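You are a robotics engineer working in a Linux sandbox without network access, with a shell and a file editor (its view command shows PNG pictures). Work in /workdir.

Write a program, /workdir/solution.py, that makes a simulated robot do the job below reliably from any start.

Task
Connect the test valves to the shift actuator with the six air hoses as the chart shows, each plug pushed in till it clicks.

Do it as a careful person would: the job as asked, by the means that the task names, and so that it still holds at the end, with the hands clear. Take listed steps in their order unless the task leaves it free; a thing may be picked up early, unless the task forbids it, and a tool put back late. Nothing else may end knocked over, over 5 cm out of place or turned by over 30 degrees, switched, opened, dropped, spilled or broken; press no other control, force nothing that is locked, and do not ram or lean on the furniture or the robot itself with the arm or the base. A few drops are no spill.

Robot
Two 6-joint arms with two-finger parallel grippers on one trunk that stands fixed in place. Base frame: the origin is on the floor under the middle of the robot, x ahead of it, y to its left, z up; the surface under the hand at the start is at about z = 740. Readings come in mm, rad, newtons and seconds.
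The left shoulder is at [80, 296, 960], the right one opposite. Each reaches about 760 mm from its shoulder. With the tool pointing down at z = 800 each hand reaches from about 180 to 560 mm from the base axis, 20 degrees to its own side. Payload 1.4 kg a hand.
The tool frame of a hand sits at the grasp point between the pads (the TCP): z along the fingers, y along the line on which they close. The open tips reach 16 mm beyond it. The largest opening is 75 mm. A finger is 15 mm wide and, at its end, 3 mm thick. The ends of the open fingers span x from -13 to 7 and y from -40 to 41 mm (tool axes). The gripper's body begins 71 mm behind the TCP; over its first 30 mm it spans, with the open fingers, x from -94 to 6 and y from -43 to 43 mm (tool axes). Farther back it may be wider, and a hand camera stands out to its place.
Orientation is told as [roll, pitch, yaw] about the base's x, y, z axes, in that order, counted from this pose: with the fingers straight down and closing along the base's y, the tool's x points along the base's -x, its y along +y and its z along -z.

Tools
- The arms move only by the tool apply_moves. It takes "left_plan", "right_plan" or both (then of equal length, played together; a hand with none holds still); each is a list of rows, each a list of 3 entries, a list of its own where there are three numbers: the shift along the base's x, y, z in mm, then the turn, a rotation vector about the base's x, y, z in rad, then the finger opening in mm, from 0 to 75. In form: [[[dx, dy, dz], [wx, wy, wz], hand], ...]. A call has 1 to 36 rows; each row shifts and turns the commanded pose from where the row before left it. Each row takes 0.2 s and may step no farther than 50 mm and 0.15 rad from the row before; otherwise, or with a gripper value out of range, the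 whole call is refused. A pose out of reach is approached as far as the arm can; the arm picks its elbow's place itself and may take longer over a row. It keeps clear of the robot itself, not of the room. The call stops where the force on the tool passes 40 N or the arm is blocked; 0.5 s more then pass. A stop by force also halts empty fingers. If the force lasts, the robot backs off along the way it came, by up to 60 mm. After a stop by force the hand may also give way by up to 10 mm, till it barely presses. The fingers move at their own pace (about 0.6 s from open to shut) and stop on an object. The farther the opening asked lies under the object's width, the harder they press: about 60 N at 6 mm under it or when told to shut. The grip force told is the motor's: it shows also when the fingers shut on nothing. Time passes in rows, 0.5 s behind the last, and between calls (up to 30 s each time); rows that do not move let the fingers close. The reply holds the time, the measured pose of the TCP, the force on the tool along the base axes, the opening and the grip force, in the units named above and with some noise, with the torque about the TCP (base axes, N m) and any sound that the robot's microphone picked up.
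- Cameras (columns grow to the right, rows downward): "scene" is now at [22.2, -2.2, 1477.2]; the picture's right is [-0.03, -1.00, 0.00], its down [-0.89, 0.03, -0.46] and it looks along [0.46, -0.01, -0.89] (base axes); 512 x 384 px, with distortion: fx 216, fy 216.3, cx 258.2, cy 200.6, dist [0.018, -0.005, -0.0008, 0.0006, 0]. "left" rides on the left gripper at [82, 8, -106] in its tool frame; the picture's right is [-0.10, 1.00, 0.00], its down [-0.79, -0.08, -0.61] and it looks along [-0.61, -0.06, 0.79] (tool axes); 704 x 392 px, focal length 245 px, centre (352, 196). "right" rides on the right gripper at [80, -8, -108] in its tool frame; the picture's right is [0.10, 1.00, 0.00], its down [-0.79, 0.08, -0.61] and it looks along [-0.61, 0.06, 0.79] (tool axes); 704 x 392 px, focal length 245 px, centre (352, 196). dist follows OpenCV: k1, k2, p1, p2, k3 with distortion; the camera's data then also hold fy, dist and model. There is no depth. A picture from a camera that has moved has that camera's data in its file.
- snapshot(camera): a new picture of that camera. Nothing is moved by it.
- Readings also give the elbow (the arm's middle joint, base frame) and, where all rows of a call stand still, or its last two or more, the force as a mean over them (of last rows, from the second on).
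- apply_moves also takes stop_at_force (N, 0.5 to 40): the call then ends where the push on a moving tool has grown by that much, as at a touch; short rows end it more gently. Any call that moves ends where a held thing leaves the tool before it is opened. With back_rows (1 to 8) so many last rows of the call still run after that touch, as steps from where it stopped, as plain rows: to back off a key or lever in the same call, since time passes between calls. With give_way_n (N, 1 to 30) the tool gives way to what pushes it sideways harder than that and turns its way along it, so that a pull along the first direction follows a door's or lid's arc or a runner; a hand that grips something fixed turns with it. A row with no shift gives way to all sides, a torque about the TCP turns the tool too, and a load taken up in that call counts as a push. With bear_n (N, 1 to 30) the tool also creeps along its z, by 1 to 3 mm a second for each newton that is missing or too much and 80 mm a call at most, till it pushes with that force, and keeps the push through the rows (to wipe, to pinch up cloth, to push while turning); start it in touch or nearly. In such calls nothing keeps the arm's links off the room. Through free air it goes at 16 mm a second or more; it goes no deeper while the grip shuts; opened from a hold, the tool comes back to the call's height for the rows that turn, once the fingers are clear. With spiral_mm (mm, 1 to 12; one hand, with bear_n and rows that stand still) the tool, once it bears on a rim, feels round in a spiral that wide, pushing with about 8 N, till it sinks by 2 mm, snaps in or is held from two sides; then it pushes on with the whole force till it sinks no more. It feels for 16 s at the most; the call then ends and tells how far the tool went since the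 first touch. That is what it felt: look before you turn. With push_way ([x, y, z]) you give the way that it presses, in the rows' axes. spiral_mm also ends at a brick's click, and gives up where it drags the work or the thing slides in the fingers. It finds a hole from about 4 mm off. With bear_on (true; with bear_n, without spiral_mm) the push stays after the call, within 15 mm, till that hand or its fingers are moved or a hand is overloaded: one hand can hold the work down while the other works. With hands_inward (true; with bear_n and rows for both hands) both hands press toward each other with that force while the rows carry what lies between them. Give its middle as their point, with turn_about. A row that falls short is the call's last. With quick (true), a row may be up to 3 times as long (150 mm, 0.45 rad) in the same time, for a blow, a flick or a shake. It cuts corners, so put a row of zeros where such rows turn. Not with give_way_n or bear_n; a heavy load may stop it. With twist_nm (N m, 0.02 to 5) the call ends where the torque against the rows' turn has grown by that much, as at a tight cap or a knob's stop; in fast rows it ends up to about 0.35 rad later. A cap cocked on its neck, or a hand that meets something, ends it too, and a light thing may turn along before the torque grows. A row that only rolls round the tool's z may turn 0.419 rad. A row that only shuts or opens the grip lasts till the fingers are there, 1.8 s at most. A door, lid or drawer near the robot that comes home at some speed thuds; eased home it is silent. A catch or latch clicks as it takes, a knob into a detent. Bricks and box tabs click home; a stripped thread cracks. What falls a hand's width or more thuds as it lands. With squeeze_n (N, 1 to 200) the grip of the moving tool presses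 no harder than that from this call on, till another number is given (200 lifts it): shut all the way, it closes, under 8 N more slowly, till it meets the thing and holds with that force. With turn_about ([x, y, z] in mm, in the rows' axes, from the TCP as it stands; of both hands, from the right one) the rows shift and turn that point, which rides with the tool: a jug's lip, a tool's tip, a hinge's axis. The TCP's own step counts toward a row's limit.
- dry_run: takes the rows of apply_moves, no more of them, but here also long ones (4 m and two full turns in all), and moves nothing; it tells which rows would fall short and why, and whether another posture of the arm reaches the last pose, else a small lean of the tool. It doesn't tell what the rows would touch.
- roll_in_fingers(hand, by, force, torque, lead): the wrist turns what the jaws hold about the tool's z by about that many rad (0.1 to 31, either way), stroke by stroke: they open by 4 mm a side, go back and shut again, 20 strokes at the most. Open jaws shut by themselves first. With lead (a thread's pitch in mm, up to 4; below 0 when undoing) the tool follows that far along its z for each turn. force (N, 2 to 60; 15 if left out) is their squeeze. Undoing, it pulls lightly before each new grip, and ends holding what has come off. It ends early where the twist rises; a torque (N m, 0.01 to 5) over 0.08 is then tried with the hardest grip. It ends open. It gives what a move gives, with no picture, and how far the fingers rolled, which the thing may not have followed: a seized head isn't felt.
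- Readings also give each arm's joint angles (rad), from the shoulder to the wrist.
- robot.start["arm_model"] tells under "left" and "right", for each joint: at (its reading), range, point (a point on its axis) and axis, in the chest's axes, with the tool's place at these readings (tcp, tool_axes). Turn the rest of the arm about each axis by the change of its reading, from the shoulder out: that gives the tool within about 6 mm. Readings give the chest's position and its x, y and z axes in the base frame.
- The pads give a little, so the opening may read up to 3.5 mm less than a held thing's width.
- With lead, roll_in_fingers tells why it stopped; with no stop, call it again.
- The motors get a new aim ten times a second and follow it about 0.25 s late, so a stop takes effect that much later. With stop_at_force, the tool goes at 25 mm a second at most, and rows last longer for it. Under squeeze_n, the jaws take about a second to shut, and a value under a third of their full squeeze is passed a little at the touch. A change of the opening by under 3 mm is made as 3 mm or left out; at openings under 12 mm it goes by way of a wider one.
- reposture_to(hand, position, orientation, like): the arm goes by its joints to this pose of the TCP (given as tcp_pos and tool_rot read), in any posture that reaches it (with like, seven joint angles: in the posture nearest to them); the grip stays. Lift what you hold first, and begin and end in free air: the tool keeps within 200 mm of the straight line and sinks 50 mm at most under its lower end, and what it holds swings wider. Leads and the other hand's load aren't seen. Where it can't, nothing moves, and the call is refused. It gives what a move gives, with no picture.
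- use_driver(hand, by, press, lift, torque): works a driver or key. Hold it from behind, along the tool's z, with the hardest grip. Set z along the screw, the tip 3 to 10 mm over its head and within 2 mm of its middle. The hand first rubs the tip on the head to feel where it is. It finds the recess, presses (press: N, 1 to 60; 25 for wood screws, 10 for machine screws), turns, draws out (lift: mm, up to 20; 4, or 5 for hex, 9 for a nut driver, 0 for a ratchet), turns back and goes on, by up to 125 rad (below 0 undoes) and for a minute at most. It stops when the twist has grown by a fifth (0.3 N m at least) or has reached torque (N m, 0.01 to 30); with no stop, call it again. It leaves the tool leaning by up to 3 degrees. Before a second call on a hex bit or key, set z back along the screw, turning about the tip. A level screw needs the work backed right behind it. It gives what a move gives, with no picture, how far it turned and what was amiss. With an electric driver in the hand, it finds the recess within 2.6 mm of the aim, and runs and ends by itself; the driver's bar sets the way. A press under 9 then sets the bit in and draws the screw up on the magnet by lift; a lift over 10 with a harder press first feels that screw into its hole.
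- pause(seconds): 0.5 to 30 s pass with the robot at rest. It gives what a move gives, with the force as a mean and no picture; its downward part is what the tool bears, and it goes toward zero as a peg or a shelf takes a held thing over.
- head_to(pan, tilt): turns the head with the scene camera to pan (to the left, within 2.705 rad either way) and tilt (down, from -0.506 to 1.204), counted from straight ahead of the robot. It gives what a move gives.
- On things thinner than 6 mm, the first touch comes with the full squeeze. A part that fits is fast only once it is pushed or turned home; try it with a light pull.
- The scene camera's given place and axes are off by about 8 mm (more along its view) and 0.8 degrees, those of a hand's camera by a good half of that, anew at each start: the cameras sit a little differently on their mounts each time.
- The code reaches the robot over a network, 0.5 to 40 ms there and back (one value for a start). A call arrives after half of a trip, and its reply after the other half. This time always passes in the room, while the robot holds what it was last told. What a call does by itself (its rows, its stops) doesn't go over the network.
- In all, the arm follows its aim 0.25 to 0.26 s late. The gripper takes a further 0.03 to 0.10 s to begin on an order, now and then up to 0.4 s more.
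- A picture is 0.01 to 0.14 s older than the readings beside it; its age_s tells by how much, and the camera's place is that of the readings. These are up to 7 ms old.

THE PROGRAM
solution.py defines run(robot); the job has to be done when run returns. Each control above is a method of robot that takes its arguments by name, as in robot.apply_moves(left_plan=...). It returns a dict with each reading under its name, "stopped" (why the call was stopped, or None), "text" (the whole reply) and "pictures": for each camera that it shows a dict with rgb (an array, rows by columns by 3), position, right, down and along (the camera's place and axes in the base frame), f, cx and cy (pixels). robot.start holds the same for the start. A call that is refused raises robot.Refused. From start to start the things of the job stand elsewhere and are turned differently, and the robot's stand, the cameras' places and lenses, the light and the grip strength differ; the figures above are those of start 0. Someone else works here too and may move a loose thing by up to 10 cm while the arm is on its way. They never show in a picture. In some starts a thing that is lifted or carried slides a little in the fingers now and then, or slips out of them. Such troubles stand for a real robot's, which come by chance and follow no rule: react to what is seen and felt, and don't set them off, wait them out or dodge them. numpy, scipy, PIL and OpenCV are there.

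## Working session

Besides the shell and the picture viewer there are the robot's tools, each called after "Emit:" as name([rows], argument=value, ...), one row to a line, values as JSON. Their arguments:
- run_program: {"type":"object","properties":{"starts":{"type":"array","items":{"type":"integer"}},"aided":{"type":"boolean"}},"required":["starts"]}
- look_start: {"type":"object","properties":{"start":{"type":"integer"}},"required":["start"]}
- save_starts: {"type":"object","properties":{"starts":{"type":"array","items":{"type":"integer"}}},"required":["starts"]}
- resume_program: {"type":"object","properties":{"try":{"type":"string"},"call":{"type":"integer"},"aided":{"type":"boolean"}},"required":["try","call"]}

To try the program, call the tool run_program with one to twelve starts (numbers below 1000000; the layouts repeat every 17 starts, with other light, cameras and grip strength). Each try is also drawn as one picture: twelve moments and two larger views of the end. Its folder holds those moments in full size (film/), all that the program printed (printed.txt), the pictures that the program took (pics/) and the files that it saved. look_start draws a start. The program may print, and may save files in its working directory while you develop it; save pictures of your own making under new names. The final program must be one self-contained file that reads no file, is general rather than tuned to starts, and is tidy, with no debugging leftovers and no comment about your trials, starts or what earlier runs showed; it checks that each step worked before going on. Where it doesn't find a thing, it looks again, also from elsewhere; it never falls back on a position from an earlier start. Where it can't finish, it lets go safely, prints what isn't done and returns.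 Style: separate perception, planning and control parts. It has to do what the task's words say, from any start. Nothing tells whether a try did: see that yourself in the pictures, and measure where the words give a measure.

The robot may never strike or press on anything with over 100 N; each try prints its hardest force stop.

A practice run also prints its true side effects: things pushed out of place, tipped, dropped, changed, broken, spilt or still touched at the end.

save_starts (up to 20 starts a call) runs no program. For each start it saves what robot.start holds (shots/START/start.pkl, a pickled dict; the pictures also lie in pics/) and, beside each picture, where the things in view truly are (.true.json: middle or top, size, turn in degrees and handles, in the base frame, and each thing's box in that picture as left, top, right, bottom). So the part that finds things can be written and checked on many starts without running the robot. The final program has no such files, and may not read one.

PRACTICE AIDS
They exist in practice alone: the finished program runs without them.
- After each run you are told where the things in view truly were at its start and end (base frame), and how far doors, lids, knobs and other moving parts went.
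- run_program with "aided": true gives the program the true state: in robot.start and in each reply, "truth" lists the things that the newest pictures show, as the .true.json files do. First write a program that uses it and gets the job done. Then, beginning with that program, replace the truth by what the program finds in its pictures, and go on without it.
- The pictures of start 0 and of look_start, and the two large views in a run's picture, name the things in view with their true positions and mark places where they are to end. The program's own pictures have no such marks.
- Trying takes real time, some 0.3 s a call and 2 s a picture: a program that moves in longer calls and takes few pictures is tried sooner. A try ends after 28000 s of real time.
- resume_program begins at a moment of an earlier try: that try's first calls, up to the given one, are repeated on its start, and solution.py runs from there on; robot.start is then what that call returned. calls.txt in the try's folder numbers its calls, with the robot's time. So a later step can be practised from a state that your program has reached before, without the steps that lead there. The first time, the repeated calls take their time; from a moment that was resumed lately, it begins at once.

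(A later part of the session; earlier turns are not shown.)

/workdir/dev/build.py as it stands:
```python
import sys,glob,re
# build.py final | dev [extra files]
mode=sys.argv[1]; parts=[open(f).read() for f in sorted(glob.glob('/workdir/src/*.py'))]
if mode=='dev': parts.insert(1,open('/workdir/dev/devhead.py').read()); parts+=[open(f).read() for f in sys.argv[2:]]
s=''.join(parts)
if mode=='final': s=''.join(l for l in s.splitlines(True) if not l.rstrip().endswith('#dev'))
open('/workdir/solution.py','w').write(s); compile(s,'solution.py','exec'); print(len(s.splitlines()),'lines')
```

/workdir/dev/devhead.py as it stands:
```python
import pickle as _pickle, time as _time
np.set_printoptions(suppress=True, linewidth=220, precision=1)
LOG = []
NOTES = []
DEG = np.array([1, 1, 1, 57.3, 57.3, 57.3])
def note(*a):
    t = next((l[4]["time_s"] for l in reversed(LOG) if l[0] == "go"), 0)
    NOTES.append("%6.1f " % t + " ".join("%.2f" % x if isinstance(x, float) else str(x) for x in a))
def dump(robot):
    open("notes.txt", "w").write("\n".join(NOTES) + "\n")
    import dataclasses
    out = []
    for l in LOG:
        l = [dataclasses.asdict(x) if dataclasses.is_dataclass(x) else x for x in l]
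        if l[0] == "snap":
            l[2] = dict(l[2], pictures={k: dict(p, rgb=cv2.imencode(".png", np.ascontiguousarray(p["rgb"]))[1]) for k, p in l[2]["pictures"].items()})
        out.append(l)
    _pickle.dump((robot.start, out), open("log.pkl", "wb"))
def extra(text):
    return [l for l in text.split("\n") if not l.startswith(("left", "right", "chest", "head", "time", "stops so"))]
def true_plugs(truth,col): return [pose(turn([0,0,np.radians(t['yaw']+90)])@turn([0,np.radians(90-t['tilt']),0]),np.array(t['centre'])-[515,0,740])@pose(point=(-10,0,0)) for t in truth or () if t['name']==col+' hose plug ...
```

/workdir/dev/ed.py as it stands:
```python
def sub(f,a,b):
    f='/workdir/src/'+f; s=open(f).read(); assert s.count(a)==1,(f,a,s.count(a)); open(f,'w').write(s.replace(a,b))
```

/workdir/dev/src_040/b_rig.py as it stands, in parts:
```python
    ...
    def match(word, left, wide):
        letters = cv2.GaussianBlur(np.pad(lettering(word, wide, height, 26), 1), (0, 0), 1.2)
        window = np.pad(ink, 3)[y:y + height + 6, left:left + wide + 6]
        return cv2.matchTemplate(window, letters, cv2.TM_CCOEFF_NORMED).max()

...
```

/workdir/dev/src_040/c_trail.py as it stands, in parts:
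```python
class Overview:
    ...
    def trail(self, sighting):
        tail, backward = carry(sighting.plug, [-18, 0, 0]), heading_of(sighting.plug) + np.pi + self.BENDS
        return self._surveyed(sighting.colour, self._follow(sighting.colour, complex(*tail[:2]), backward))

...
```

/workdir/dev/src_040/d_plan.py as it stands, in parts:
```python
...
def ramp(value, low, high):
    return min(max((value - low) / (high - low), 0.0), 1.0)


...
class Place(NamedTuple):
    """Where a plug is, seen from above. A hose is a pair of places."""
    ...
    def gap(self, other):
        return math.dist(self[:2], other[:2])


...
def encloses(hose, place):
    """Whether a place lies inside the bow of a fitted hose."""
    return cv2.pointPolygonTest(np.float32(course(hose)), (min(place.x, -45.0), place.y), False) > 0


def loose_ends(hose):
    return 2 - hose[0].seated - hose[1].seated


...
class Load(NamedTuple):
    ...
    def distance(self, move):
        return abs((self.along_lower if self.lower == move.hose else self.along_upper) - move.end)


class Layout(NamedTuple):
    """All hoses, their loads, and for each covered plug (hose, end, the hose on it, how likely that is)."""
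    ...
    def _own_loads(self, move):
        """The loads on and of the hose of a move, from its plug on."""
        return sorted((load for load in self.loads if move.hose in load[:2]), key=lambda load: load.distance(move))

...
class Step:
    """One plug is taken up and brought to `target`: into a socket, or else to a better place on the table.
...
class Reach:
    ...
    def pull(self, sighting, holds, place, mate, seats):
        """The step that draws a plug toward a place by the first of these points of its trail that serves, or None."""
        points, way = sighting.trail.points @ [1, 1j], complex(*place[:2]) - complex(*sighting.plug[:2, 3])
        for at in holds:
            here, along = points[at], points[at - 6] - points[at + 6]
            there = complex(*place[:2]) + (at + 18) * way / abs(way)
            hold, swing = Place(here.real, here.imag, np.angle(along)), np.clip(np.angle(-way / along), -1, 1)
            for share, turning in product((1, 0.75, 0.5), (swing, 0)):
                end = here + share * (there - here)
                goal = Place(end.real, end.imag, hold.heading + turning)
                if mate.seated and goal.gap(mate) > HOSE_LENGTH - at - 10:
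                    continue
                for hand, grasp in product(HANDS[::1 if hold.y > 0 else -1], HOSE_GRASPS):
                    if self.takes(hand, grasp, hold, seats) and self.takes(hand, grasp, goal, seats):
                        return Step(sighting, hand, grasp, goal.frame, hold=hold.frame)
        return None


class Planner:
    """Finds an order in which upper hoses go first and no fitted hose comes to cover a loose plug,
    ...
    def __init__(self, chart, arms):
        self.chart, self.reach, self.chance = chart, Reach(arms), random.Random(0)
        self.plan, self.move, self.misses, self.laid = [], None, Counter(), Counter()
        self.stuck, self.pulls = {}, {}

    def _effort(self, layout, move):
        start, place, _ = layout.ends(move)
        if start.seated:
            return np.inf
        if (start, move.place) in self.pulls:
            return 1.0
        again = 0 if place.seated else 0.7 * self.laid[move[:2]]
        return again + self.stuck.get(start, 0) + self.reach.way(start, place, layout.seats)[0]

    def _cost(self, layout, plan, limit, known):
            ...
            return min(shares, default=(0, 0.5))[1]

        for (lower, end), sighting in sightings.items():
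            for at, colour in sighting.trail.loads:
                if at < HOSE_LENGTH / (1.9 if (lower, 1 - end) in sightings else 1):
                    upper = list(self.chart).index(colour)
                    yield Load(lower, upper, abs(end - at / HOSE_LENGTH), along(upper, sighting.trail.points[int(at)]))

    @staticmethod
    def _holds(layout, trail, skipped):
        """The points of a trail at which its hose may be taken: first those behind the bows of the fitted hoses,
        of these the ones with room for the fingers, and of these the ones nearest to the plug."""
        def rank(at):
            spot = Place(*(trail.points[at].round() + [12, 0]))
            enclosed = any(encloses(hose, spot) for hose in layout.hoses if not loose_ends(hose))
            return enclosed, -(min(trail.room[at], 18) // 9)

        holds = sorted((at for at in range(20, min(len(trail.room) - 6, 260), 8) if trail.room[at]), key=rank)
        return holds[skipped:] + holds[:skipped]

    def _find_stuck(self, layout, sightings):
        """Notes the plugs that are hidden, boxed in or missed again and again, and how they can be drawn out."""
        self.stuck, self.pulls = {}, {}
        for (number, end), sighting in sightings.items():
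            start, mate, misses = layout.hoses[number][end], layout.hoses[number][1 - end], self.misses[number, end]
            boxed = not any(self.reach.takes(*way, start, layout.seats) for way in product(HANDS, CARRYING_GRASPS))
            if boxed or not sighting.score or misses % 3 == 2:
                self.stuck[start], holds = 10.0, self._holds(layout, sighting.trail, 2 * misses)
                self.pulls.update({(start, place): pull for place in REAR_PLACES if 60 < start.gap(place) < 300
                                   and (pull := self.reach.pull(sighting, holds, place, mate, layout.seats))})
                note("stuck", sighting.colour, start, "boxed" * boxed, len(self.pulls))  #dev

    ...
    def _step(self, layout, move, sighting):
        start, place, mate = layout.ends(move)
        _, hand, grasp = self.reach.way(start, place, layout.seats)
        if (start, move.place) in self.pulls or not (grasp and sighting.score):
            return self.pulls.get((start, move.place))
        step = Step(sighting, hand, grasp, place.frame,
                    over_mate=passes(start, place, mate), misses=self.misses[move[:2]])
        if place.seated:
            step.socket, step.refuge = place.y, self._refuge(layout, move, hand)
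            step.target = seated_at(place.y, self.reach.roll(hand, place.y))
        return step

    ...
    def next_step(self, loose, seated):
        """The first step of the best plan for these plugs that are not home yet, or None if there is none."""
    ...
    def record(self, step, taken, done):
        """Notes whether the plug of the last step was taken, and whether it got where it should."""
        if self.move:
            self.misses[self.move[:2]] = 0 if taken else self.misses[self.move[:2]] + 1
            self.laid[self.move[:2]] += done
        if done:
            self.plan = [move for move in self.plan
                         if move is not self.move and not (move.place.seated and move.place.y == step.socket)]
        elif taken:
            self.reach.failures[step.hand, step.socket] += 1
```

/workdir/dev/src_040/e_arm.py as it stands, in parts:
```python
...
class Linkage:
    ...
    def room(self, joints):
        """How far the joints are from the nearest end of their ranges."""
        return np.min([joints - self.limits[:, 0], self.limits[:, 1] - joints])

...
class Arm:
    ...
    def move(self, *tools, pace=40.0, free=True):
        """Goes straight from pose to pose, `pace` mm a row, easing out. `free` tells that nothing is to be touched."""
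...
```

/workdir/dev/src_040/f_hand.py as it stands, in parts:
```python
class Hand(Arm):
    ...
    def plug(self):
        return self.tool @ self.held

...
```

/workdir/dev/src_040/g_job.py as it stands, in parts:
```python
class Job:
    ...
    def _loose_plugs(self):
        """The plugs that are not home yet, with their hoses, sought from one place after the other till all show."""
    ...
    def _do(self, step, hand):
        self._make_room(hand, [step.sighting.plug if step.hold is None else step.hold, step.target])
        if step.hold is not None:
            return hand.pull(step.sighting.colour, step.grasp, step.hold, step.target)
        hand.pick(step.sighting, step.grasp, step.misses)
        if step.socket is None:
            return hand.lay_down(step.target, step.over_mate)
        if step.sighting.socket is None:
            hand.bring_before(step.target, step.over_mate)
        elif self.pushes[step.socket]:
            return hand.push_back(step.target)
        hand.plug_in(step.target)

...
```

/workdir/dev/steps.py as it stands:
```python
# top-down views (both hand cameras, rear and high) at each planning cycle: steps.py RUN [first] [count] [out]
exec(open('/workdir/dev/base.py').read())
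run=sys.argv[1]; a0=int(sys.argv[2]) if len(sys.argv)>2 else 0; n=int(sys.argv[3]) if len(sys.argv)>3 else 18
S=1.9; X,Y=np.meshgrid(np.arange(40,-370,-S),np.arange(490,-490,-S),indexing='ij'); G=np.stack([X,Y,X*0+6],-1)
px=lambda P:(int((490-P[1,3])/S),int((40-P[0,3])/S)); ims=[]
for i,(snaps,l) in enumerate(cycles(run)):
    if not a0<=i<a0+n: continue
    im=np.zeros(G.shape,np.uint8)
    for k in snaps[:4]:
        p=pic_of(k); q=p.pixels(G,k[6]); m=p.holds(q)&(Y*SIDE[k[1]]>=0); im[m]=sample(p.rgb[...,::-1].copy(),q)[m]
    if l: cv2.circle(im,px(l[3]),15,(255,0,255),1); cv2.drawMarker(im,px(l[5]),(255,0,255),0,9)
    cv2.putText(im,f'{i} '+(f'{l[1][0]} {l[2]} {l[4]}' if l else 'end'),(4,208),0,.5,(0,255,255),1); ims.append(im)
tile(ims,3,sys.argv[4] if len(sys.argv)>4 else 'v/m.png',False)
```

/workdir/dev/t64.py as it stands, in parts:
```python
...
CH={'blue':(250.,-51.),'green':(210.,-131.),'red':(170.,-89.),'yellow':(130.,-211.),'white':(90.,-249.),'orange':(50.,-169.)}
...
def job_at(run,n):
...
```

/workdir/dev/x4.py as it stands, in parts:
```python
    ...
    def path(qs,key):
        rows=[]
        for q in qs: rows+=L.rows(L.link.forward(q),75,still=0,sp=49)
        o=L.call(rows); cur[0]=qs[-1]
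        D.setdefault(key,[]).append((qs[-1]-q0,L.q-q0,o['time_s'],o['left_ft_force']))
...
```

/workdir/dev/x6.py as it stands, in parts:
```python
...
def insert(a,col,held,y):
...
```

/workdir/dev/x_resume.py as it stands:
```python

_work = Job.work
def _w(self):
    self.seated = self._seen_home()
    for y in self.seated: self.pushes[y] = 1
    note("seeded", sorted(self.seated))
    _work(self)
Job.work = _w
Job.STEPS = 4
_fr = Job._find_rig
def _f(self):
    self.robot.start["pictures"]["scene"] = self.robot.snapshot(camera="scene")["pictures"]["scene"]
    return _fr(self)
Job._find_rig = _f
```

```bash
cd /workdir && python - <<'E'
import sys; sys.path.insert(0,'dev')
from ed import sub
f='d_plan.py'
sub(f,'''        """The step that draws a plug toward a place by the first of these points of its trail that serves, or None."""
        points, way = sighting.trail.points @ [1, 1j], complex(*place[:2]) - complex(*sighting.plug[:2, 3])
        for at in holds:
''','''        """How awkward it is to draw a plug toward a place by the first of these holds that serves, and that step."""
        points, way = sighting.trail.points @ [1, 1j], complex(*place[:2]) - complex(*sighting.plug[:2, 3])
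        for awkwardness, at in holds:
''')
sub(f,'''                        return Step(sighting, hand, grasp, goal.frame, hold=hold.frame)
''','''                        return awkwardness + 1 - share, Step(sighting, hand, grasp, goal.frame, hold=hold.frame)
''')
sub(f,'''        self.stuck, self.pulls = {}, {}

    def _effort''','''        self.stuck, self.pulls, self.tried_holds = {}, {}, []

    def _effort''')
sub(f,'''            return 1.0
        again''','''            return 0.5 + self.pulls[start, move.place][0]
        again''')
sub(f,'''    @staticmethod
    def _holds(layout, trail, skipped):
        """The points of a trail at which its hose may be taken: first those behind the bows of the fitted hoses,
        of these the ones with room for the fingers, and of these the ones nearest to the plug."""
        def rank(at):
            spot = Place(*(trail.points[at].round() + [12, 0]))
            enclosed = any(encloses(hose, spot) for hose in layout.hoses if not loose_ends(hose))
            return enclosed, -(min(trail.room[at], 18) // 9)

        holds = sorted((at for at in range(20, min(len(trail.room) - 6, 260), 8) if trail.room[at]), key=rank)
        return holds[skipped:] + holds[:skipped]
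''','''    def _holds(self, layout, trail):
        """How awkward it is to take a hose at the points of its trail, and these points. The first ones lie behind
        the bows of the fitted hoses, have room for the fingers, have not been tried yet and are near to the plug."""
        def awkwardness(at):
            spot = Place(*(trail.points[at].round() + [12, 0]))
            enclosed = any(encloses(hose, spot) for hose in layout.hoses if not loose_ends(hose))
            tries = sum(math.dist(trail.points[at], hold[:2, 3]) < 20 for hold in self.tried_holds)
            return 3 * (enclosed + ramp(trail.room[at], 18, 4) + tries) + at / 300

        return sorted((awkwardness(at), at) for at in range(20, min(len(trail.room) - 6, 260), 8) if trail.room[at])
''')
sub(f,'''self._holds(layout, sighting.trail, 2 * misses)''','''self._holds(layout, sighting.trail)''')
sub(f,'''        if (start, move.place) in self.pulls or not (grasp and sighting.score):
            return self.pulls.get((start, move.place))
''','''        if (start, move.place) in self.pulls:
            return self.pulls[start, move.place][1]
        if not (grasp and sighting.score):
            return None
''')
sub(f,'''        if self.move:
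            self.misses''','''        if step.hold is not None:
            self.tried_holds.append(step.hold)
        if self.move:
            self.misses''')
E
python dev/t77.py | tail -13 | cut -c1-250
```

```text
[(0.4, 108), (0.4, 116), (0.4, 124), (0.4, 132), (0.5, 140), (0.5, 148), (0.5, 156), (0.5, 164), (0.6, 172), (0.6, 180), (0.6, 188), (0.7, 196), (0.7, 204), (0.7, 212), (0.7, 220), (0.8, 228), (0.8, 236), (0.8, 244), (0.8, 252), (4.3, 100), (5.0, 20)
plan 19.41 Br_120 Gl~130 Gl210 Yl130 Br-51 Rr170 Rl-89 Ol-169 Or50 | b<w0.8/0.5 g<w0.9/0.5 y<w0.1/0.5 y<w1.0/0.5
    left blue None [-207.2   79.7] [-113.8   29.3] Grasp(pitch=0.0, skew=0.0, backward=False)
plan 21.11 Br_0 Gl~130 Gl210 Yl130 Br-51 Rr170 Rl-89 Ol-169 Or50 | b<w0.8/0.5 g<w0.9/0.5 y<w0.1/0.5 y<w1.0/0.5
    left blue None [-204.7  -23.7] [-49.1  72.8] Grasp(pitch=0.0, skew=0.0, backward=True)
plan 22.00 Br_240 Gl~130 Gl210 Yl130 Br~10 Br-51 Rr170 Rl-89 Ol-169 Or50 | b<w0.8/0.5 g<w0.9/0.5 y<w0.1/0.5 y<w1.0/0.5
    left blue None [-246.1  268. ] [-134.8   40.6] Grasp(pitch=0.0, skew=0.0, backward=False)
plan 22.33 Br_240 Gl~130 Gl210 Yl130 Br~10 Br-51 Rr170 Rl-89 Ol-169 Or50 | b<w0.8/0.5 g<w0.9/0.5 y<w0.1/0.5 y<w1.0/0.5
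    left blue None [-227.6  207.2] [-154.7   54. ] Grasp(pitch=0.0, skew=0.0, backward=False)
plan 22.28 Br_0 Gl~130 Gl210 Yl130 Br-51 Rr170 Rl-89 Ol-169 Or50 | b<w0.8/0.5 g<w0.9/0.5 y<w0.1/0.5 y<w1.0/0.5
    left blue None [-223.4  -38.7] [-60.9  51.9] Grasp(pitch=0.0, skew=0.0, backward=True)
plan 22.81 Br_120 Gl~130 Gl210 Yl130 Br-51 Rr170 Ol-169 Or50 Rl-89 | b<w0.8/0.5 g<w0.9/0.5 y<w0.1/0.5 y<w1.0/0.5
    left blue None [-207.2   79.7] [-113.8   29.3] Grasp(pitch=0.0, skew=0.0, backward=False)
```

```bash
cd /workdir && sed -i 's/Job.STEPS = 4/Job.STEPS = 30/' dev/x_resume.py && python dev/build.py dev dev/x_resume.py && cat > dev/seq.py <<'E'
import glob,re,os,sys
for pat in sys.argv[1:]:
  for d in sorted(glob.glob('/workdir/runs/'+pat+'*')):
    if not os.path.exists(d+'/notes.txt'): continue
    s=int(d.split('start')[1]); bl=open(d+'/notes.txt').read().split(' STEP ')[1:]; out=[]
    for b in bl:
        m=re.match(r'(\w+) (\w+) \[\s*(\S+)\s+(\S+?)\s*\] (\S+) \[\s*(\S+)\s+(\S+?)\s*\](.*)',b.split('\n')[0])
        t=re.search(r'TROUBLE (.*)',b); why='' if not t else '!'+{'the hose is n':'gone','something is ':'way','the hose is c':'caught','the fingers d':'grip','the plug did ':'noin','the plug has ':'slip','the plug is n':'moved'}.get(t[1][:13],t[1][:20])
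        out.append('%s(%d)%s%s'%(m[2][0].upper(),float(m[4]),('>%d'%float(m[5])) if m[5]!='None' else ('P' if 'PULL' in m[8] else '~')+'%d,%d'%(float(m[6]),float(m[7])),why))
    print(os.path.basename(d),'L%d'%(s%17),len(bl),open(d+'/printed.txt').read().strip()[-26:],'\n   ',' '.join(out))
E
```

```text
2075 lines
```

Emit:
resume_program(try="040_start682", call=174, aided=true)

```text
start 682: the program ran to its end; ended at 991 s after 401 calls; force stops 0; side effects: none; picture: runs/043_start682/film.png
truly, at the start (base frame, mm): blue air hose middle [301.0, 136.0, 744.0]; blue hose plug middle [421.0, 216.0, 748.0], turned -70.0 degrees; blue hose plug middle [420.0, 137.0, 748.0], turned -70.0 degrees; green air hose middle [287.0, -45.0, 744.0]; green hose plug middle [420.0, -29.0, 748.0], turned -98.0 degrees; green hose plug middle [406.0, -103.0, 748.0], turned -101.0 degrees; red air hose middle [341.0, 315.0, 743.0]; red hose plug middle [469.0, 355.0, 748.0], turned -90.0 degrees; red hose plug middle [469.0, 275.0, 748.0], turned -90.0 degrees; yellow air hose middle [348.0, -102.0, 743.0]; yellow hose plug middle [477.0, -67.0, 748.0], turned -93.0 degrees; yellow hose plug middle [474.0, -147.0, 748.0], turned -93.0 degrees; white air hose middle [307.0, 48.0, 744.0]; white hose plug middle [429.0, 91.0, 748.0], turned -86.0 degrees; white hose plug middle [440.0, 15.0, 748.0], turned -90.0 degrees; orange air hose middle [275.0, -233.0, 743.0]
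truly, at the end (base frame, mm): blue air hose middle [412.0, 94.0, 756.0]; blue hose plug middle [508.0, 250.0, 780.0], turned -90.0 degrees; blue hose plug middle [508.0, -51.0, 780.0], turned -90.0 degrees; green air hose middle [424.0, 36.0, 763.0]; green hose plug middle [508.0, 210.0, 780.0], turned -90.0 degrees; green hose plug middle [508.0, -131.0, 780.0], turned -90.0 degrees; red air hose middle [408.0, 42.0, 770.0]; red hose plug middle [508.0, -89.0, 780.0], turned -90.0 degrees; red hose plug middle [508.0, 170.0, 780.0], turned -90.0 degrees; yellow air hose middle [422.0, -43.0, 760.0]; yellow hose plug middle [508.0, 130.0, 780.0], turned -90.0 degrees; yellow hose plug middle [508.0, -211.0, 780.0], turned -90.0 degrees; white air hose middle [423.0, -76.0, 757.0]; white hose plug middle [508.0, 89.0, 780.0], turned -89.0 degrees; white hose plug middle [508.0, -249.0, 780.0], turned -91.0 degrees; orange air hose middle [406.0, -63.0, 772.0]
All six hoses are connected.
```

```bash
cd /workdir; python dev/seq.py 043
```

```text
043_start682 L2 13 l six hoses are connected. 
    B(110)P-204,-23!gone B(109)P-207,79!stopped in row 9 (le B(90)P-213,35 B(67)~-58,-10 G(-28)~-58,130 G(125)>210 B(63)P-211,-7 R(274)>170 B(-5)>-51 Y(-67)>130 O(-202)>-169 R(354)>-89 O(-281)>50
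```

```bash
cd /workdir && grep -v " look \| home \| white [0-9]\| held \| approach" runs/043_start682/notes.txt | cut -c1-260 | sed -n 7,34p; python dev/steps.py 043_start682 0 9
```

```text
 385.4 seeded [-249.0, -211.0, -131.0, 90.0, 250.0]
 395.7 loose [('orange', [-126, -282], -6, 0.83, None), ('red', [-55, 355], 3, 0.81, None), ('green', [-102, -28], 6, 0.8, None), ('red', [-55, 275], 0, 0.71, None), ('yellow', [-47, -67], 1, 0.65, None), ('orange', [-119, -202], -7, 0.61, None), ('blue', [-39
 395.7 stuck blue Place(x=-39.0, y=110.0, heading=np.float64(1.2), seated=False) boxed 9
 395.7 plan 20.86 Br_0 Gl~130 Gl210 Yl130 Br-51 Rr170 Rl-89 Ol-169 Or50 | b<w0.8/0.5 g<w0.9/0.5 y<w0.1/0.5 y<w1.0/0.5
 395.7 STEP left blue [-38.6 110.5] None [-204.5  -23.9] (0.0, 0.0, True) PULL [-49.3  74.3]
 414.3 TROUBLE the hose is no longer where it was
 431.9 loose [('orange', [-126, -281], -5, 0.85, None), ('red', [-55, 355], 2, 0.83, None), ('green', [-102, -28], 8, 0.82, None), ('red', [-55, 275], 0, 0.71, None), ('yellow', [-47, -67], 0, 0.67, None), ('orange', [-120, -201], -8, 0.63, None), ('blue', [-3
 431.9 stuck blue Place(x=-38.0, y=109.0, heading=np.float64(1.2), seated=False) boxed 9
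 431.9 plan 22.00 Br_120 Gl~150 Gl210 Yl130 Br~-10 Br-51 Rr170 Rl-89 Ol-169 Or50 | b<w0.8/0.5 g<w0.9/0.5 y<w0.1/0.5 y<w1.0/0.5
 431.9 STEP left blue [-38.3 109.2] None [-207.    79.4] (0.0, 0.0, False) PULL [-113.4   28.9]
 446.4 hose 2.20 4.49 [1.4 0.2 9.1]
 462.3 loose [('orange', [-127, -281], -6, 0.84, None), ('red', [-56, 355], 2, 0.77, None), ('green', [-102, -29], 9, 0.75, None), ('red', [-55, 275], -1, 0.71, None), ('yellow', [-47, -67], 1, 0.64, None), ('orange', [-120, -201], -7, 0.62, None), ('blue', [-
 462.3 stuck blue Place(x=-52.0, y=90.0, heading=np.float64(1.32), seated=False) boxed 10
 462.3 plan 20.06 Br_60 Gl~130 Gl210 Yl130 Br~10 Br-51 Rr170 Rl-89 Ol-169 Or50 | b<w0.9/0.5 g<w0.9/0.5 y<g0.5/0.5 y<w0.1/0.5 y<w1.0/0.5
 462.3 STEP left blue [-52.3  90.3] None [-213.5   35.8] (0.0, 0.0, False) PULL [-137.4   39.8]
 479.4 hose 1.90 0.36 [ 1.2 -1.4  6. ]
 496.9 loose [('orange', [-126, -281], -6, 0.83, None), ('green', [-102, -29], 10, 0.81, None), ('blue', [-138, 68], -18, 0.81, None), ('red', [-55, 355], 3, 0.8, None), ('red', [-56, 275], 0, 0.71, None), ('yellow', [-47, -67], 0, 0.7, None), ('orange', [-119
 496.9 plan 10.31 Br~-10 Gl~130 Gl210 Yl130 Br-51 Rr170 Rl-89 Ol-169 Or50 | g<w0.8/0.5 y<w0.1/0.5 y<w1.0/0.5
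 496.9 STEP left blue [-137.7   67.7] None [-58. -10.] (0.55, 0.0, False) 
 512.0 hover 0.94 cover None [] 0.00 [-0.1 -0.3 -0.4  0.1  0.3  0.2] [ 0.8  0.5 -0.6  0.1  0.4 -0.5]
 515.0 near 0.99 [-0.  -0.1  0.9 -0.  -0.  -0.1] [ 0.8  0.4  0.2  0.1  0.4 -0.6] tool [-1.6 -2.8 -1.1 -0.2  0.9 -0.4]
 517.2 down 0 [-1.2 -0.4  0.9  0.4 -0.2 -0.1]
 518.5 width 14.70
 537.4 loose [('orange', [-126, -282], -7, 0.86, None), ('red', [-55, 355], 3, 0.79, None), ('green', [-102, -29], 11, 0.79, None), ('red', [-55, 275], 0, 0.71, None), ('yellow', [-47, -67], 0, 0.67, None), ('orange', [-120, -202], -8, 0.66, None), ('blue', [-
 537.4 plan 8.51 Gl~130 Gl210 Rr170 Yl130 Br-51 Rl-89 Ol-169 Or50 | g<w0.9/0.5 y<w0.1/0.5 y<w1.0/0.5
 537.4 STEP left green [-102.2  -28.7] None [-58. 130.] (0.55, 0.0, False) 
 549.4 hover 0.82 cover None [(0, 0), (0, -11), (12, 0)] 1.00 [-0.7  0.8  0.8 -0.   0.1 -1.7] [-1.1 -0.2  0.7 -0.   0.1 -0.4]
 555.6 near 0.74 [ 0.  -0.2 -0.2 -0.   0.1  0.6] [-1.1 -0.3  0.6 -0.   0.2  0.2] tool [ 5.1 -1.7 -3.4 -0.2 -0.8 -0.5]
```

View /workdir/v/m.png

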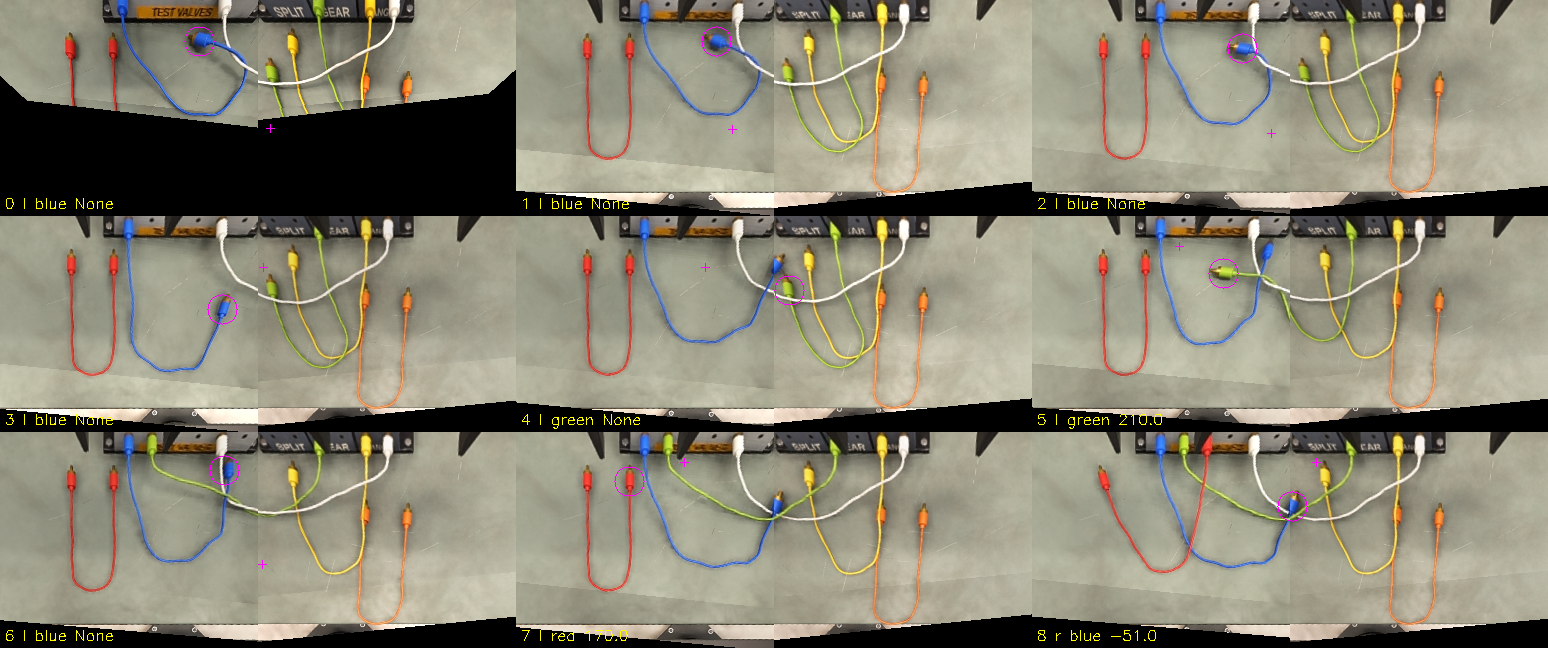

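```bash
cd /workdir && python - <<'E'
import glob,re,os
# which layouts show mutual loads in their first plan
seen={}
for d in sorted(glob.glob('runs/03[789]*_start*')):
    s=int(d.split('start')[1])
    if not os.path.exists(d+'/notes.txt'): continue
    P=[l for l in open(d+'/notes.txt') if ' plan ' in l]
    tw=[]
    for i,l in enumerate(P):
        L=set(re.findall(r'(\w)<(\w)',l.split('|')[1]))
        m={tuple(sorted(p)) for p in L if p[::-1] in L}
        if m: tw.append('%d:%s'%(i,','.join(map(''.join,m))))
    print(d[5:],'L%d'%(s%17),len(P),' '.join(tw))
E
python dev/t64.py 039_start376:0,1,2,3 038_start359:0 | grep plan
```

```text
037_start340 L0 13 2:gw 4:gw 5:gw
037_start341 L1 12 
037_start344 L4 14 
037_start349 L9 13 
037_start350 L10 14 2:gy
037_start351 L11 13 0:gw,br 1:gw,br 2:gw,br 3:br 4:br 5:br 6:br 7:br
037_start353 L13 17 0:bg 1:bg 2:bg 3:bg 4:bg 5:bg 6:bg 7:gw
037_start389 L15 32 0:gw,bw 1:gw,bw 2:gw 3:gw,bw 4:bg 5:bg 16:gy 20:gy 21:gy 22:gy 23:gy
037_start406 L15 32 0:gw,bw 1:gw,bw 2:gw 3:gw,bw
038_start359 L2 18 0:bw 1:bw 2:bw 3:bw 4:bw 5:bw 6:bw 7:bw 8:bw 9:bw
038_start362 L5 24 0:bw 1:bw 2:bw 3:bw 4:bw 5:bw
038_start363 L6 16 0:gw 1:gw
038_start364 L7 13 0:gw 1:gw 2:gw 3:gw 4:gw 5:gw
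038_start370 L13 15 0:bg 1:bg 2:bg 3:bg 4:bg 5:bg
038_start373 L16 13 
038_start423 L15 18 0:gw,bw 1:gw,bw 2:gw,bw,bg
038_start440 L15 15 0:gw,bw 1:gw,bw 2:gw
038_start457 L15 13 0:gw,bw 1:gw,bw 2:gw
038_start474 L15 35 0:gw 1:gw 2:gy 3:gy 5:bg 7:bg,gy 8:bg 9:bg 10:bg 11:bg 12:bg
039_start376 L2 25 0:bw 1:bw 2:bw 3:bw 21:bg
039_start377 L3 14 
039_start379 L5 20 0:bw 1:bw 2:bw 3:bw 4:bw 5:bw 6:bw 7:bw 8:bw 9:bw 10:bw 11:bw
039_start382 L8 17 
039_start388 L14 17 
039_start491 L15 20 0:gw,bw 1:gw,bw 2:gw,bw,bg 5:bg 6:bg 8:bg 10:bg
039_start508 L15 13 0:gw,bw 1:gw,bw 2:gw,bw 4:bg
039_start525 L15 21 0:gw,bw 1:gw,bw 2:gw,bw 3:gw,bw
    plan 17.49 Gr~-110 Wr90 Bl250 Gl210 Yr-211 Gr-131 Yl130 Ol-169 Or50 Wl-249 Br-51 Rr170 Rl-89 | b<w0.6/0.4 y<g0.5/0.7 w<b0.3/0.7
    plan 18.03 Bl250 Wl90 Gl210 Yr-211 Gr-131 Yl130 Ol-169 Or50 Wr-249 Br-51 Rr170 Rl-89 | b<w0.6/0.4 y<g0.6/0.6 w<b0.3/0.7
    plan 15.65 Wl90 Gl210 Yr-211 Gr-131 Yl130 Ol-169 Or50 Wr-249 Br-51 Rr170 Rl-89 | b<w0.7/0.3 y<g0.6/0.6 w<b0.2/0.8
    plan 19.10 Wr-249 Gl210 Yr-211 Gr-131 Br-51 Yl130 Ol-169 Or50 Rr170 Rl-89 | b<w0.6/0.4 y<g0.6/0.6 w<b0.3/0.8
    plan 17.41 Wr90 Bl250 Gl210 Yr-211 Gr-131 Yl130 Ol-169 Or50 Wl-249 Br-51 Rr170 Rl-89 | b<w0.6/0.4 y<g0.5/0.7 w<b0.3/0.7
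```

```bash
cd /workdir && nproc; cat > dev/t80.py <<'E'
exec(open('/workdir/dev/t64.py').read().split("if __name__")[0])
import multiprocessing as mp
old=Layout._drag
def new(self, move, start, place, mate):
    drag,hooks=old(self,move,start,place,mate); own=self._own_loads(move); travel=start.gap(place)
    for load in own:
        if load.lower==move.hose and loose_ends(self.hoses[load.upper]) and any(o.lower==load.upper for o in own):
            drag+=K*ramp((1-load.distance(move))*(travel+40),20,110)*ramp(travel,100,200)
    return drag,hooks
def one(a):
    global K
    run,n=a.split(':'); j=job_at(run,int(n)); L=j._loose_plugs(); out=[a+' L%d'%(int(run.split('start')[1])%17)]
    for K in (0,4):
        Layout._drag=new; NOTES.clear(); Planner(CH,j.hands).next_step(L,j.seated); out.append('   %d '%K+NOTES[-1][12:].split('|')[0])
    out[0]+=NOTES[-1].split('|')[1]
    return '\n'.join(out)
with mp.Pool(4) as p: print('\n'.join(p.map(one,sys.argv[1:])))
E
python dev/t80.py 039_start376:0 039_start376:2 039_start376:3 039_start379:0 038_start363:0 038_start364:0 037_start351:0 038_start370:0 039_start508:0
```

```text
2
039_start376:0 L2 b<w0.6/0.4 y<g0.5/0.7 w<b0.3/0.7
   0 17.49 Gr~-110 Wr90 Bl250 Gl210 Yr-211 Gr-131 Yl130 Ol-169 Or50 Wl-249 Br-51 Rr170 Rl-89 
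   4 15.62 Wr~-30 Wr90 Gl210 Gr~190 Yr-211 Yl130 Br-51 Gr-131 Rr170 Rl-89 Bl250 Ol-169 Or50 Wl-249 
039_start376:2 L2 b<w0.7/0.3 y<g0.6/0.6 w<b0.2/0.8
   0 15.65 Wl90 Gl210 Yr-211 Gr-131 Yl130 Ol-169 Or50 Wr-249 Br-51 Rr170 Rl-89 
   4 17.10 Wl90 Gl210 Yr-211 Gr-131 Yl130 Ol-169 Or50 Wr-249 Br-51 Rr170 Rl-89 
039_start376:3 L2 b<w0.6/0.4 y<g0.6/0.6 w<b0.3/0.8
   0 19.10 Wr-249 Gl210 Yr-211 Gr-131 Br-51 Yl130 Ol-169 Or50 Rr170 Rl-89 
   4 22.19 Wr-249 Gl210 Yr-211 Gr-131 Br-51 Rr170 Yl130 Rl-89 Ol-169 Or50 
039_start379:0 L5 b<w0.6/0.4 w<b0.3/0.7
   0 15.03 Gr-131 Gl210 Yr-211 Wr_-120 Bl250 Br-51 Wl90 Rr170 Yl130 Wr-249 Rl-89 Ol-169 Or50 
   4 15.76 Gr-131 Gl210 Yr-211 Wr_-120 Bl250 Br-51 Wl90 Rr170 Yl130 Wr-249 Rl-89 Ol-169 Or50 
038_start363:0 L6 g<w0.2/0.5 w<g0.9/0.5 w<y0.9/0.5
   0 13.28 Bl250 Wl90 Yr-211 Yl130 Gr-131 Ol-169 Or50 Wr-249 Gl210 Br-51 Rr170 Rl-89 
   4 13.54 Bl250 Yr-211 Wl~210 Wl90 Yl130 Ol-169 Gr-131 Or50 Wr-249 Gl~170 Br-51 Gl210 Rr170 Rl-89 
038_start364:0 L7 g<w0.4/0.6 w<g0.7/0.3
   0 15.31 Bl250 Yr-211 Wl_240 Gl210 Yl_0 Gr-131 Wl90 Wr-249 Br-51 Rr170 Yl130 Rl-89 Ol-169 Or50 
   4 17.46 Bl250 Yr-211 Wl_180 Gl210 Yl_0 Gr-131 Wl90 Wr-249 Br-51 Yl130 Rr170 Rl-89 Ol-169 Or50 
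037_start351:0 L11 b<r0.4/0.6 g<w0.3/0.5 r<b0.7/0.3 w<g0.9/0.5 w<y0.9/0.5
   0 21.12 Bl250 Wl90 Yr-211 Yl130 Gr-131 Wr-249 Br-51 Gl210 Rr-89 Rl170 Ol-169 Or50 
   4 24.51 Bl250 Yr-211 Wl~290 Yl130 Wl90 Gr-131 Wr-249 Br~10 Gl210 Br-51 Rr-89 Rl170 Ol-169 Or50 
038_start370:0 L13 b<g0.7/0.3 g<b0.4/0.5 w<b0.2/0.8 w<b0.5/0.6 w<g0.4/0.4
   0 21.10 Bl250 Br-51 Yr-211 Yl~-190 Gr-131 Gl210 Rr170 Wl90 Yl130 Wr-249 Ol-169 Or50 Rl-89 
   4 23.48 Gl~170 Yr-211 Yl~-190 Bl250 Gr-131 Br-51 Gl210 Wl90 Yl130 Rr170 Wr-249 Rl-89 Ol-169 Or50 
039_start508:0 L15 b<w0.2/0.3 b<w0.8/0.8 g<b0.2/0.7 g<w0.4/0.6 w<b0.5/0.4 w<g0.7/0.3
   0 35.58 Wl90 Bl250 Wr-249 Br-51 Gr-131 Gl210 Rr170 Yl130 Yr-211 Ol-169 Rl-89 Or50 
   4 43.65 Yr-211 Wl90 Bl250 Yl130 Br-51 Ol-169 Or50 Wr-249 Gr-131 Gl210 Rr170 Rl-89 
```

```bash
cd /workdir && python dev/build.py dev
```

```text
2061 lines
```

Emit:
run_program(starts=[699,716,733,695,712,702,694,696,693,691,692,690], aided=true)

```text
start 699: the simulator could not run this start; take another

start 716: the simulator could not run this start; take another

start 733: the simulator could not run this start; take another

start 695: the simulator could not run this start; take another

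start 712: the simulator could not run this start; take another

start 702: the simulator could not run this start; take another

start 694: the simulator could not run this start; take another

start 696: the simulator could not run this start; take another

start 693: the simulator could not run this start; take another

start 691: the simulator could not run this start; take another

start 692: the simulator could not run this start; take another

start 690: the program ran to its end; ended at 974 s after 536 calls; force stops 0; side effects: none; picture: runs/044_start690/film.png
truly, at the start (base frame, mm): blue air hose middle [320.0, 221.0, 743.0]; blue hose plug middle [453.0, 228.0, 748.0], turned -105.0 degrees; blue hose plug middle [433.0, 150.0, 748.0], turned -105.0 degrees; green air hose middle [257.0, -55.0, 745.0]; green hose plug middle [381.0, -2.0, 748.0], turned -83.0 degrees; green hose plug middle [385.0, -81.0, 748.0], turned -85.0 degrees; red air hose middle [326.0, 330.0, 743.0]; red hose plug middle [458.0, 354.0, 748.0], turned -97.0 degrees; red hose plug middle [448.0, 275.0, 748.0], turned -97.0 degrees; yellow air hose middle [347.0, -116.0, 747.0]; yellow hose plug middle [465.0, -82.0, 748.0], turned -83.0 degrees; yellow hose plug middle [474.0, -162.0, 748.0], turned -83.0 degrees; white air hose middle [332.0, 12.0, 743.0]; white hose plug middle [453.0, 68.0, 748.0], turned -81.0 degrees; white hose plug middle [463.0, -11.0, 748.0], turned -82.0 degrees; orange air hose middle [251.0, -160.0, 743.0]
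truly, at the end (base frame, mm): blue air hose middle [409.0, 102.0, 761.0]; blue hose plug middle [508.0, 250.0, 780.0], turned -90.0 degrees; blue hose plug middle [508.0, -51.0, 780.0], turned -91.0 degrees; green air hose middle [424.0, 38.0, 757.0]; green hose plug middle [508.0, 210.0, 780.0], turned -90.0 degrees; green hose plug middle [508.0, -131.0, 780.0], turned -91.0 degrees; red air hose middle [407.0, 44.0, 773.0]; red hose plug middle [508.0, -89.0, 780.0], turned -91.0 degrees; red hose plug middle [508.0, 170.0, 780.0], turned -90.0 degrees; yellow air hose middle [430.0, -53.0, 765.0]; yellow hose plug middle [507.0, 129.0, 780.0], turned -89.0 degrees; yellow hose plug middle [508.0, -211.0, 780.0], turned -90.0 degrees; white air hose middle [427.0, -81.0, 765.0]; white hose plug middle [508.0, 89.0, 780.0], turned -89.0 degrees; white hose plug middle [508.0, -249.0, 780.0], turned -90.0 degrees; orange air hose middle [410.0, -47.0, 758.0]
All six hoses are connected.
```

```bash
cd /workdir; python dev/seq.py 044
```

```text
044_start690 L10 14 l six hoses are connected. 
    B(230)>250 Y(-162)~-58,-290 G(-3)~-175,120 W(66)>90 W(-13)>-249 O(-180)>50 Y(-231)>-211 O(-249)>-169 Y(-76)>130 B(152)>-51 G(-83)>-131 G(99)>210 R(275)>170 R(354)>-89
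```

```bash
cd /workdir && ls -la --time-style=full-iso runs | tail -16; for d in runs/044_*; do echo $d $(ls $d | tr '\n' ' ') $(wc -l < $d/calls.txt 2>/dev/null); done; df -h /workdir /tmp | cat; du -sh runs; free -m; uptime
```

```text
drwxr-xr-x   4 agent agent 4096 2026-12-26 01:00:23.447715747 +0000 040_start688
drwxr-xr-x   3 agent agent 4096 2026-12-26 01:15:08.531675999 +0000 041_start682
drwxr-xr-x   4 agent agent 4096 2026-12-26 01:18:46.099666228 +0000 042_start682
drwxr-xr-x   4 agent agent 4096 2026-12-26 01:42:30.723602250 +0000 043_start682
drwxr-xr-x   4 agent agent 4096 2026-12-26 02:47:59.395425817 +0000 044_start690
drwxr-xr-x   4 agent agent 4096 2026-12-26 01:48:52.051585125 +0000 044_start691
drwxr-xr-x   4 agent agent 4096 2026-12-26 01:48:56.283584934 +0000 044_start692
drwxr-xr-x   4 agent agent 4096 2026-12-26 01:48:00.843587424 +0000 044_start693
drwxr-xr-x   4 agent agent 4096 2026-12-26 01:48:00.815587426 +0000 044_start694
drwxr-xr-x   4 agent agent 4096 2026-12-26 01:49:37.063583103 +0000 044_start695
drwxr-xr-x   4 agent agent 4096 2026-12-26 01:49:40.351582955 +0000 044_start696
drwxr-xr-x   4 agent agent 4096 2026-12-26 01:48:59.935584770 +0000 044_start699
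drwxr-xr-x   4 agent agent 4096 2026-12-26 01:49:40.631582943 +0000 044_start702
drwxr-xr-x   4 agent agent 4096 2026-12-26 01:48:57.599584875 +0000 044_start712
drwxr-xr-x   4 agent agent 4096 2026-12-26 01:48:00.635587434 +0000 044_start716
drwxr-xr-x   4 agent agent 4096 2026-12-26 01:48:00.527587438 +0000 044_start733
runs/044_start690 calls.txt film film.png log.pkl notes.txt pics printed.txt solution.py 536
runs/044_start691 pics printed.txt solution.py
runs/044_start692 pics printed.txt solution.py
runs/044_start693 pics printed.txt solution.py
runs/044_start694 pics printed.txt solution.py
runs/044_start695 pics printed.txt solution.py
runs/044_start696 pics printed.txt solution.py
runs/044_start699 pics printed.txt solution.py
runs/044_start702 pics printed.txt solution.py
runs/044_start712 pics printed.txt solution.py
runs/044_start716 pics printed.txt solution.py
runs/044_start733 pics printed.txt solution.py
Filesystem      Size  Used Avail Use% Mounted on
/dev/vda        252G   21G   61G  25% /
/dev/vda        252G   21G   61G  25% /
18G	runs
               total        used        free      shared  buff/cache   available
Mem:            3984         392        3435          13         417        3592
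Swap:              0           0           0
 02:48:20 up 17:01,  0 users,  load average: 0.08, 3.07, 10.83bash: runs/044_start691/calls.txt: No such file or directory
bash: runs/044_start692/calls.txt: No such file or directory
bash: runs/044_start693/calls.txt: No such file or directory
bash: runs/044_start694/calls.txt: No such file or directory
bash: runs/044_start695/calls.txt: No such file or directory
bash: runs/044_start696/calls.txt: No such file or directory
bash: runs/044_start699/calls.txt: No such file or directory
bash: runs/044_start702/calls.txt: No such file or directory
bash: runs/044_start712/calls.txt: No such file or directory
bash: runs/044_start716/calls.txt: No such file or directory
bash: runs/044_start733/calls.txt: No such file or directory
```

```bash
cd /workdir && for d in runs/044_*; do echo $d $(ls $d/pics | wc -l) $(ls -t --time-style=+%T -l $d/pics | sed -n 2p | awk '{print $6,$7}') "$(head -c 200 $d/printed.txt)"; done; dmesg 2>/dev/null | tail -5; ps aux --sort=-rss | head -5 | cut -c1-150; for d in runs/040_*; do echo $d $(ls -tr --time-style=+%T -l $d/pics | sed -n 2p | awk '{print $6}') $(ls -t --time-style=+%T -l $d/pics | sed -n 2p | awk '{print $6,$7}'); done
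```

```text
runs/044_start690 404 00:00:00 000_left.json All six hoses are connected.
runs/044_start691 246 00:00:00 000_left.json 
runs/044_start692 260 00:00:00 000_left.json 
runs/044_start693 236 00:00:00 000_left.json 
runs/044_start694 232 00:00:00 000_left.json 
runs/044_start695 212 00:00:00 000_left.json 
runs/044_start696 254 00:00:00 000_left.json 
runs/044_start699 228 00:00:00 000_left.json 
runs/044_start702 230 00:00:00 000_left.json 
runs/044_start712 210 00:00:00 000_left.json 
runs/044_start716 214 00:00:00 000_left.json 
runs/044_start733 214 00:00:00 000_left.json 
USER       PID %CPU %MEM    VSZ   RSS TTY      STAT START   TIME COMMAND
root         1  0.6  0.3  67992 14908 ?        S<Ll Dec25   6:10 /process_api --firecracker-init --addr 0.0.0.0:2024 --max-ws-buffer-size 32768 --bloc
agent     6678  0.0  0.1   7112  4204 ?        R    02:48   0:00 ps aux --sort=-rss
agent      444  0.0  0.0   6032  3512 ?        Ss   Dec25   0:01 bash /dev/fd/3
runs/040_start680 00:00:00 00:00:00 000_left.json
runs/040_start681 00:00:00 00:00:00 000_left.json
runs/040_start682 00:00:00 00:00:00 000_left.json
runs/040_start683 00:00:00 00:00:00 000_left.json
runs/040_start684 00:00:00 00:00:00 000_left.json
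runs/040_start685 00:00:00 00:00:00 000_left.json
runs/040_start686 00:00:00 00:00:00 000_left.json
runs/040_start687 00:00:00 00:00:00 000_left.json
runs/040_start688 00:00:00 00:00:00 000_left.json
```

```bash
cd /workdir && rm -rf runs/044_start69[1-9] runs/044_start7* && (nohup bash -c 'for i in $(seq 1 200); do echo $(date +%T) $(free -m | awk "/Mem/{print \$3}") $(ps -eo rss,args --sort=-rss | grep robot_link | grep -v grep | awk "{printf \"%d \",\$1/1024}"); sleep 30; done' > dev/mem.txt 2>&1 &)
```

```text
(no output)
```

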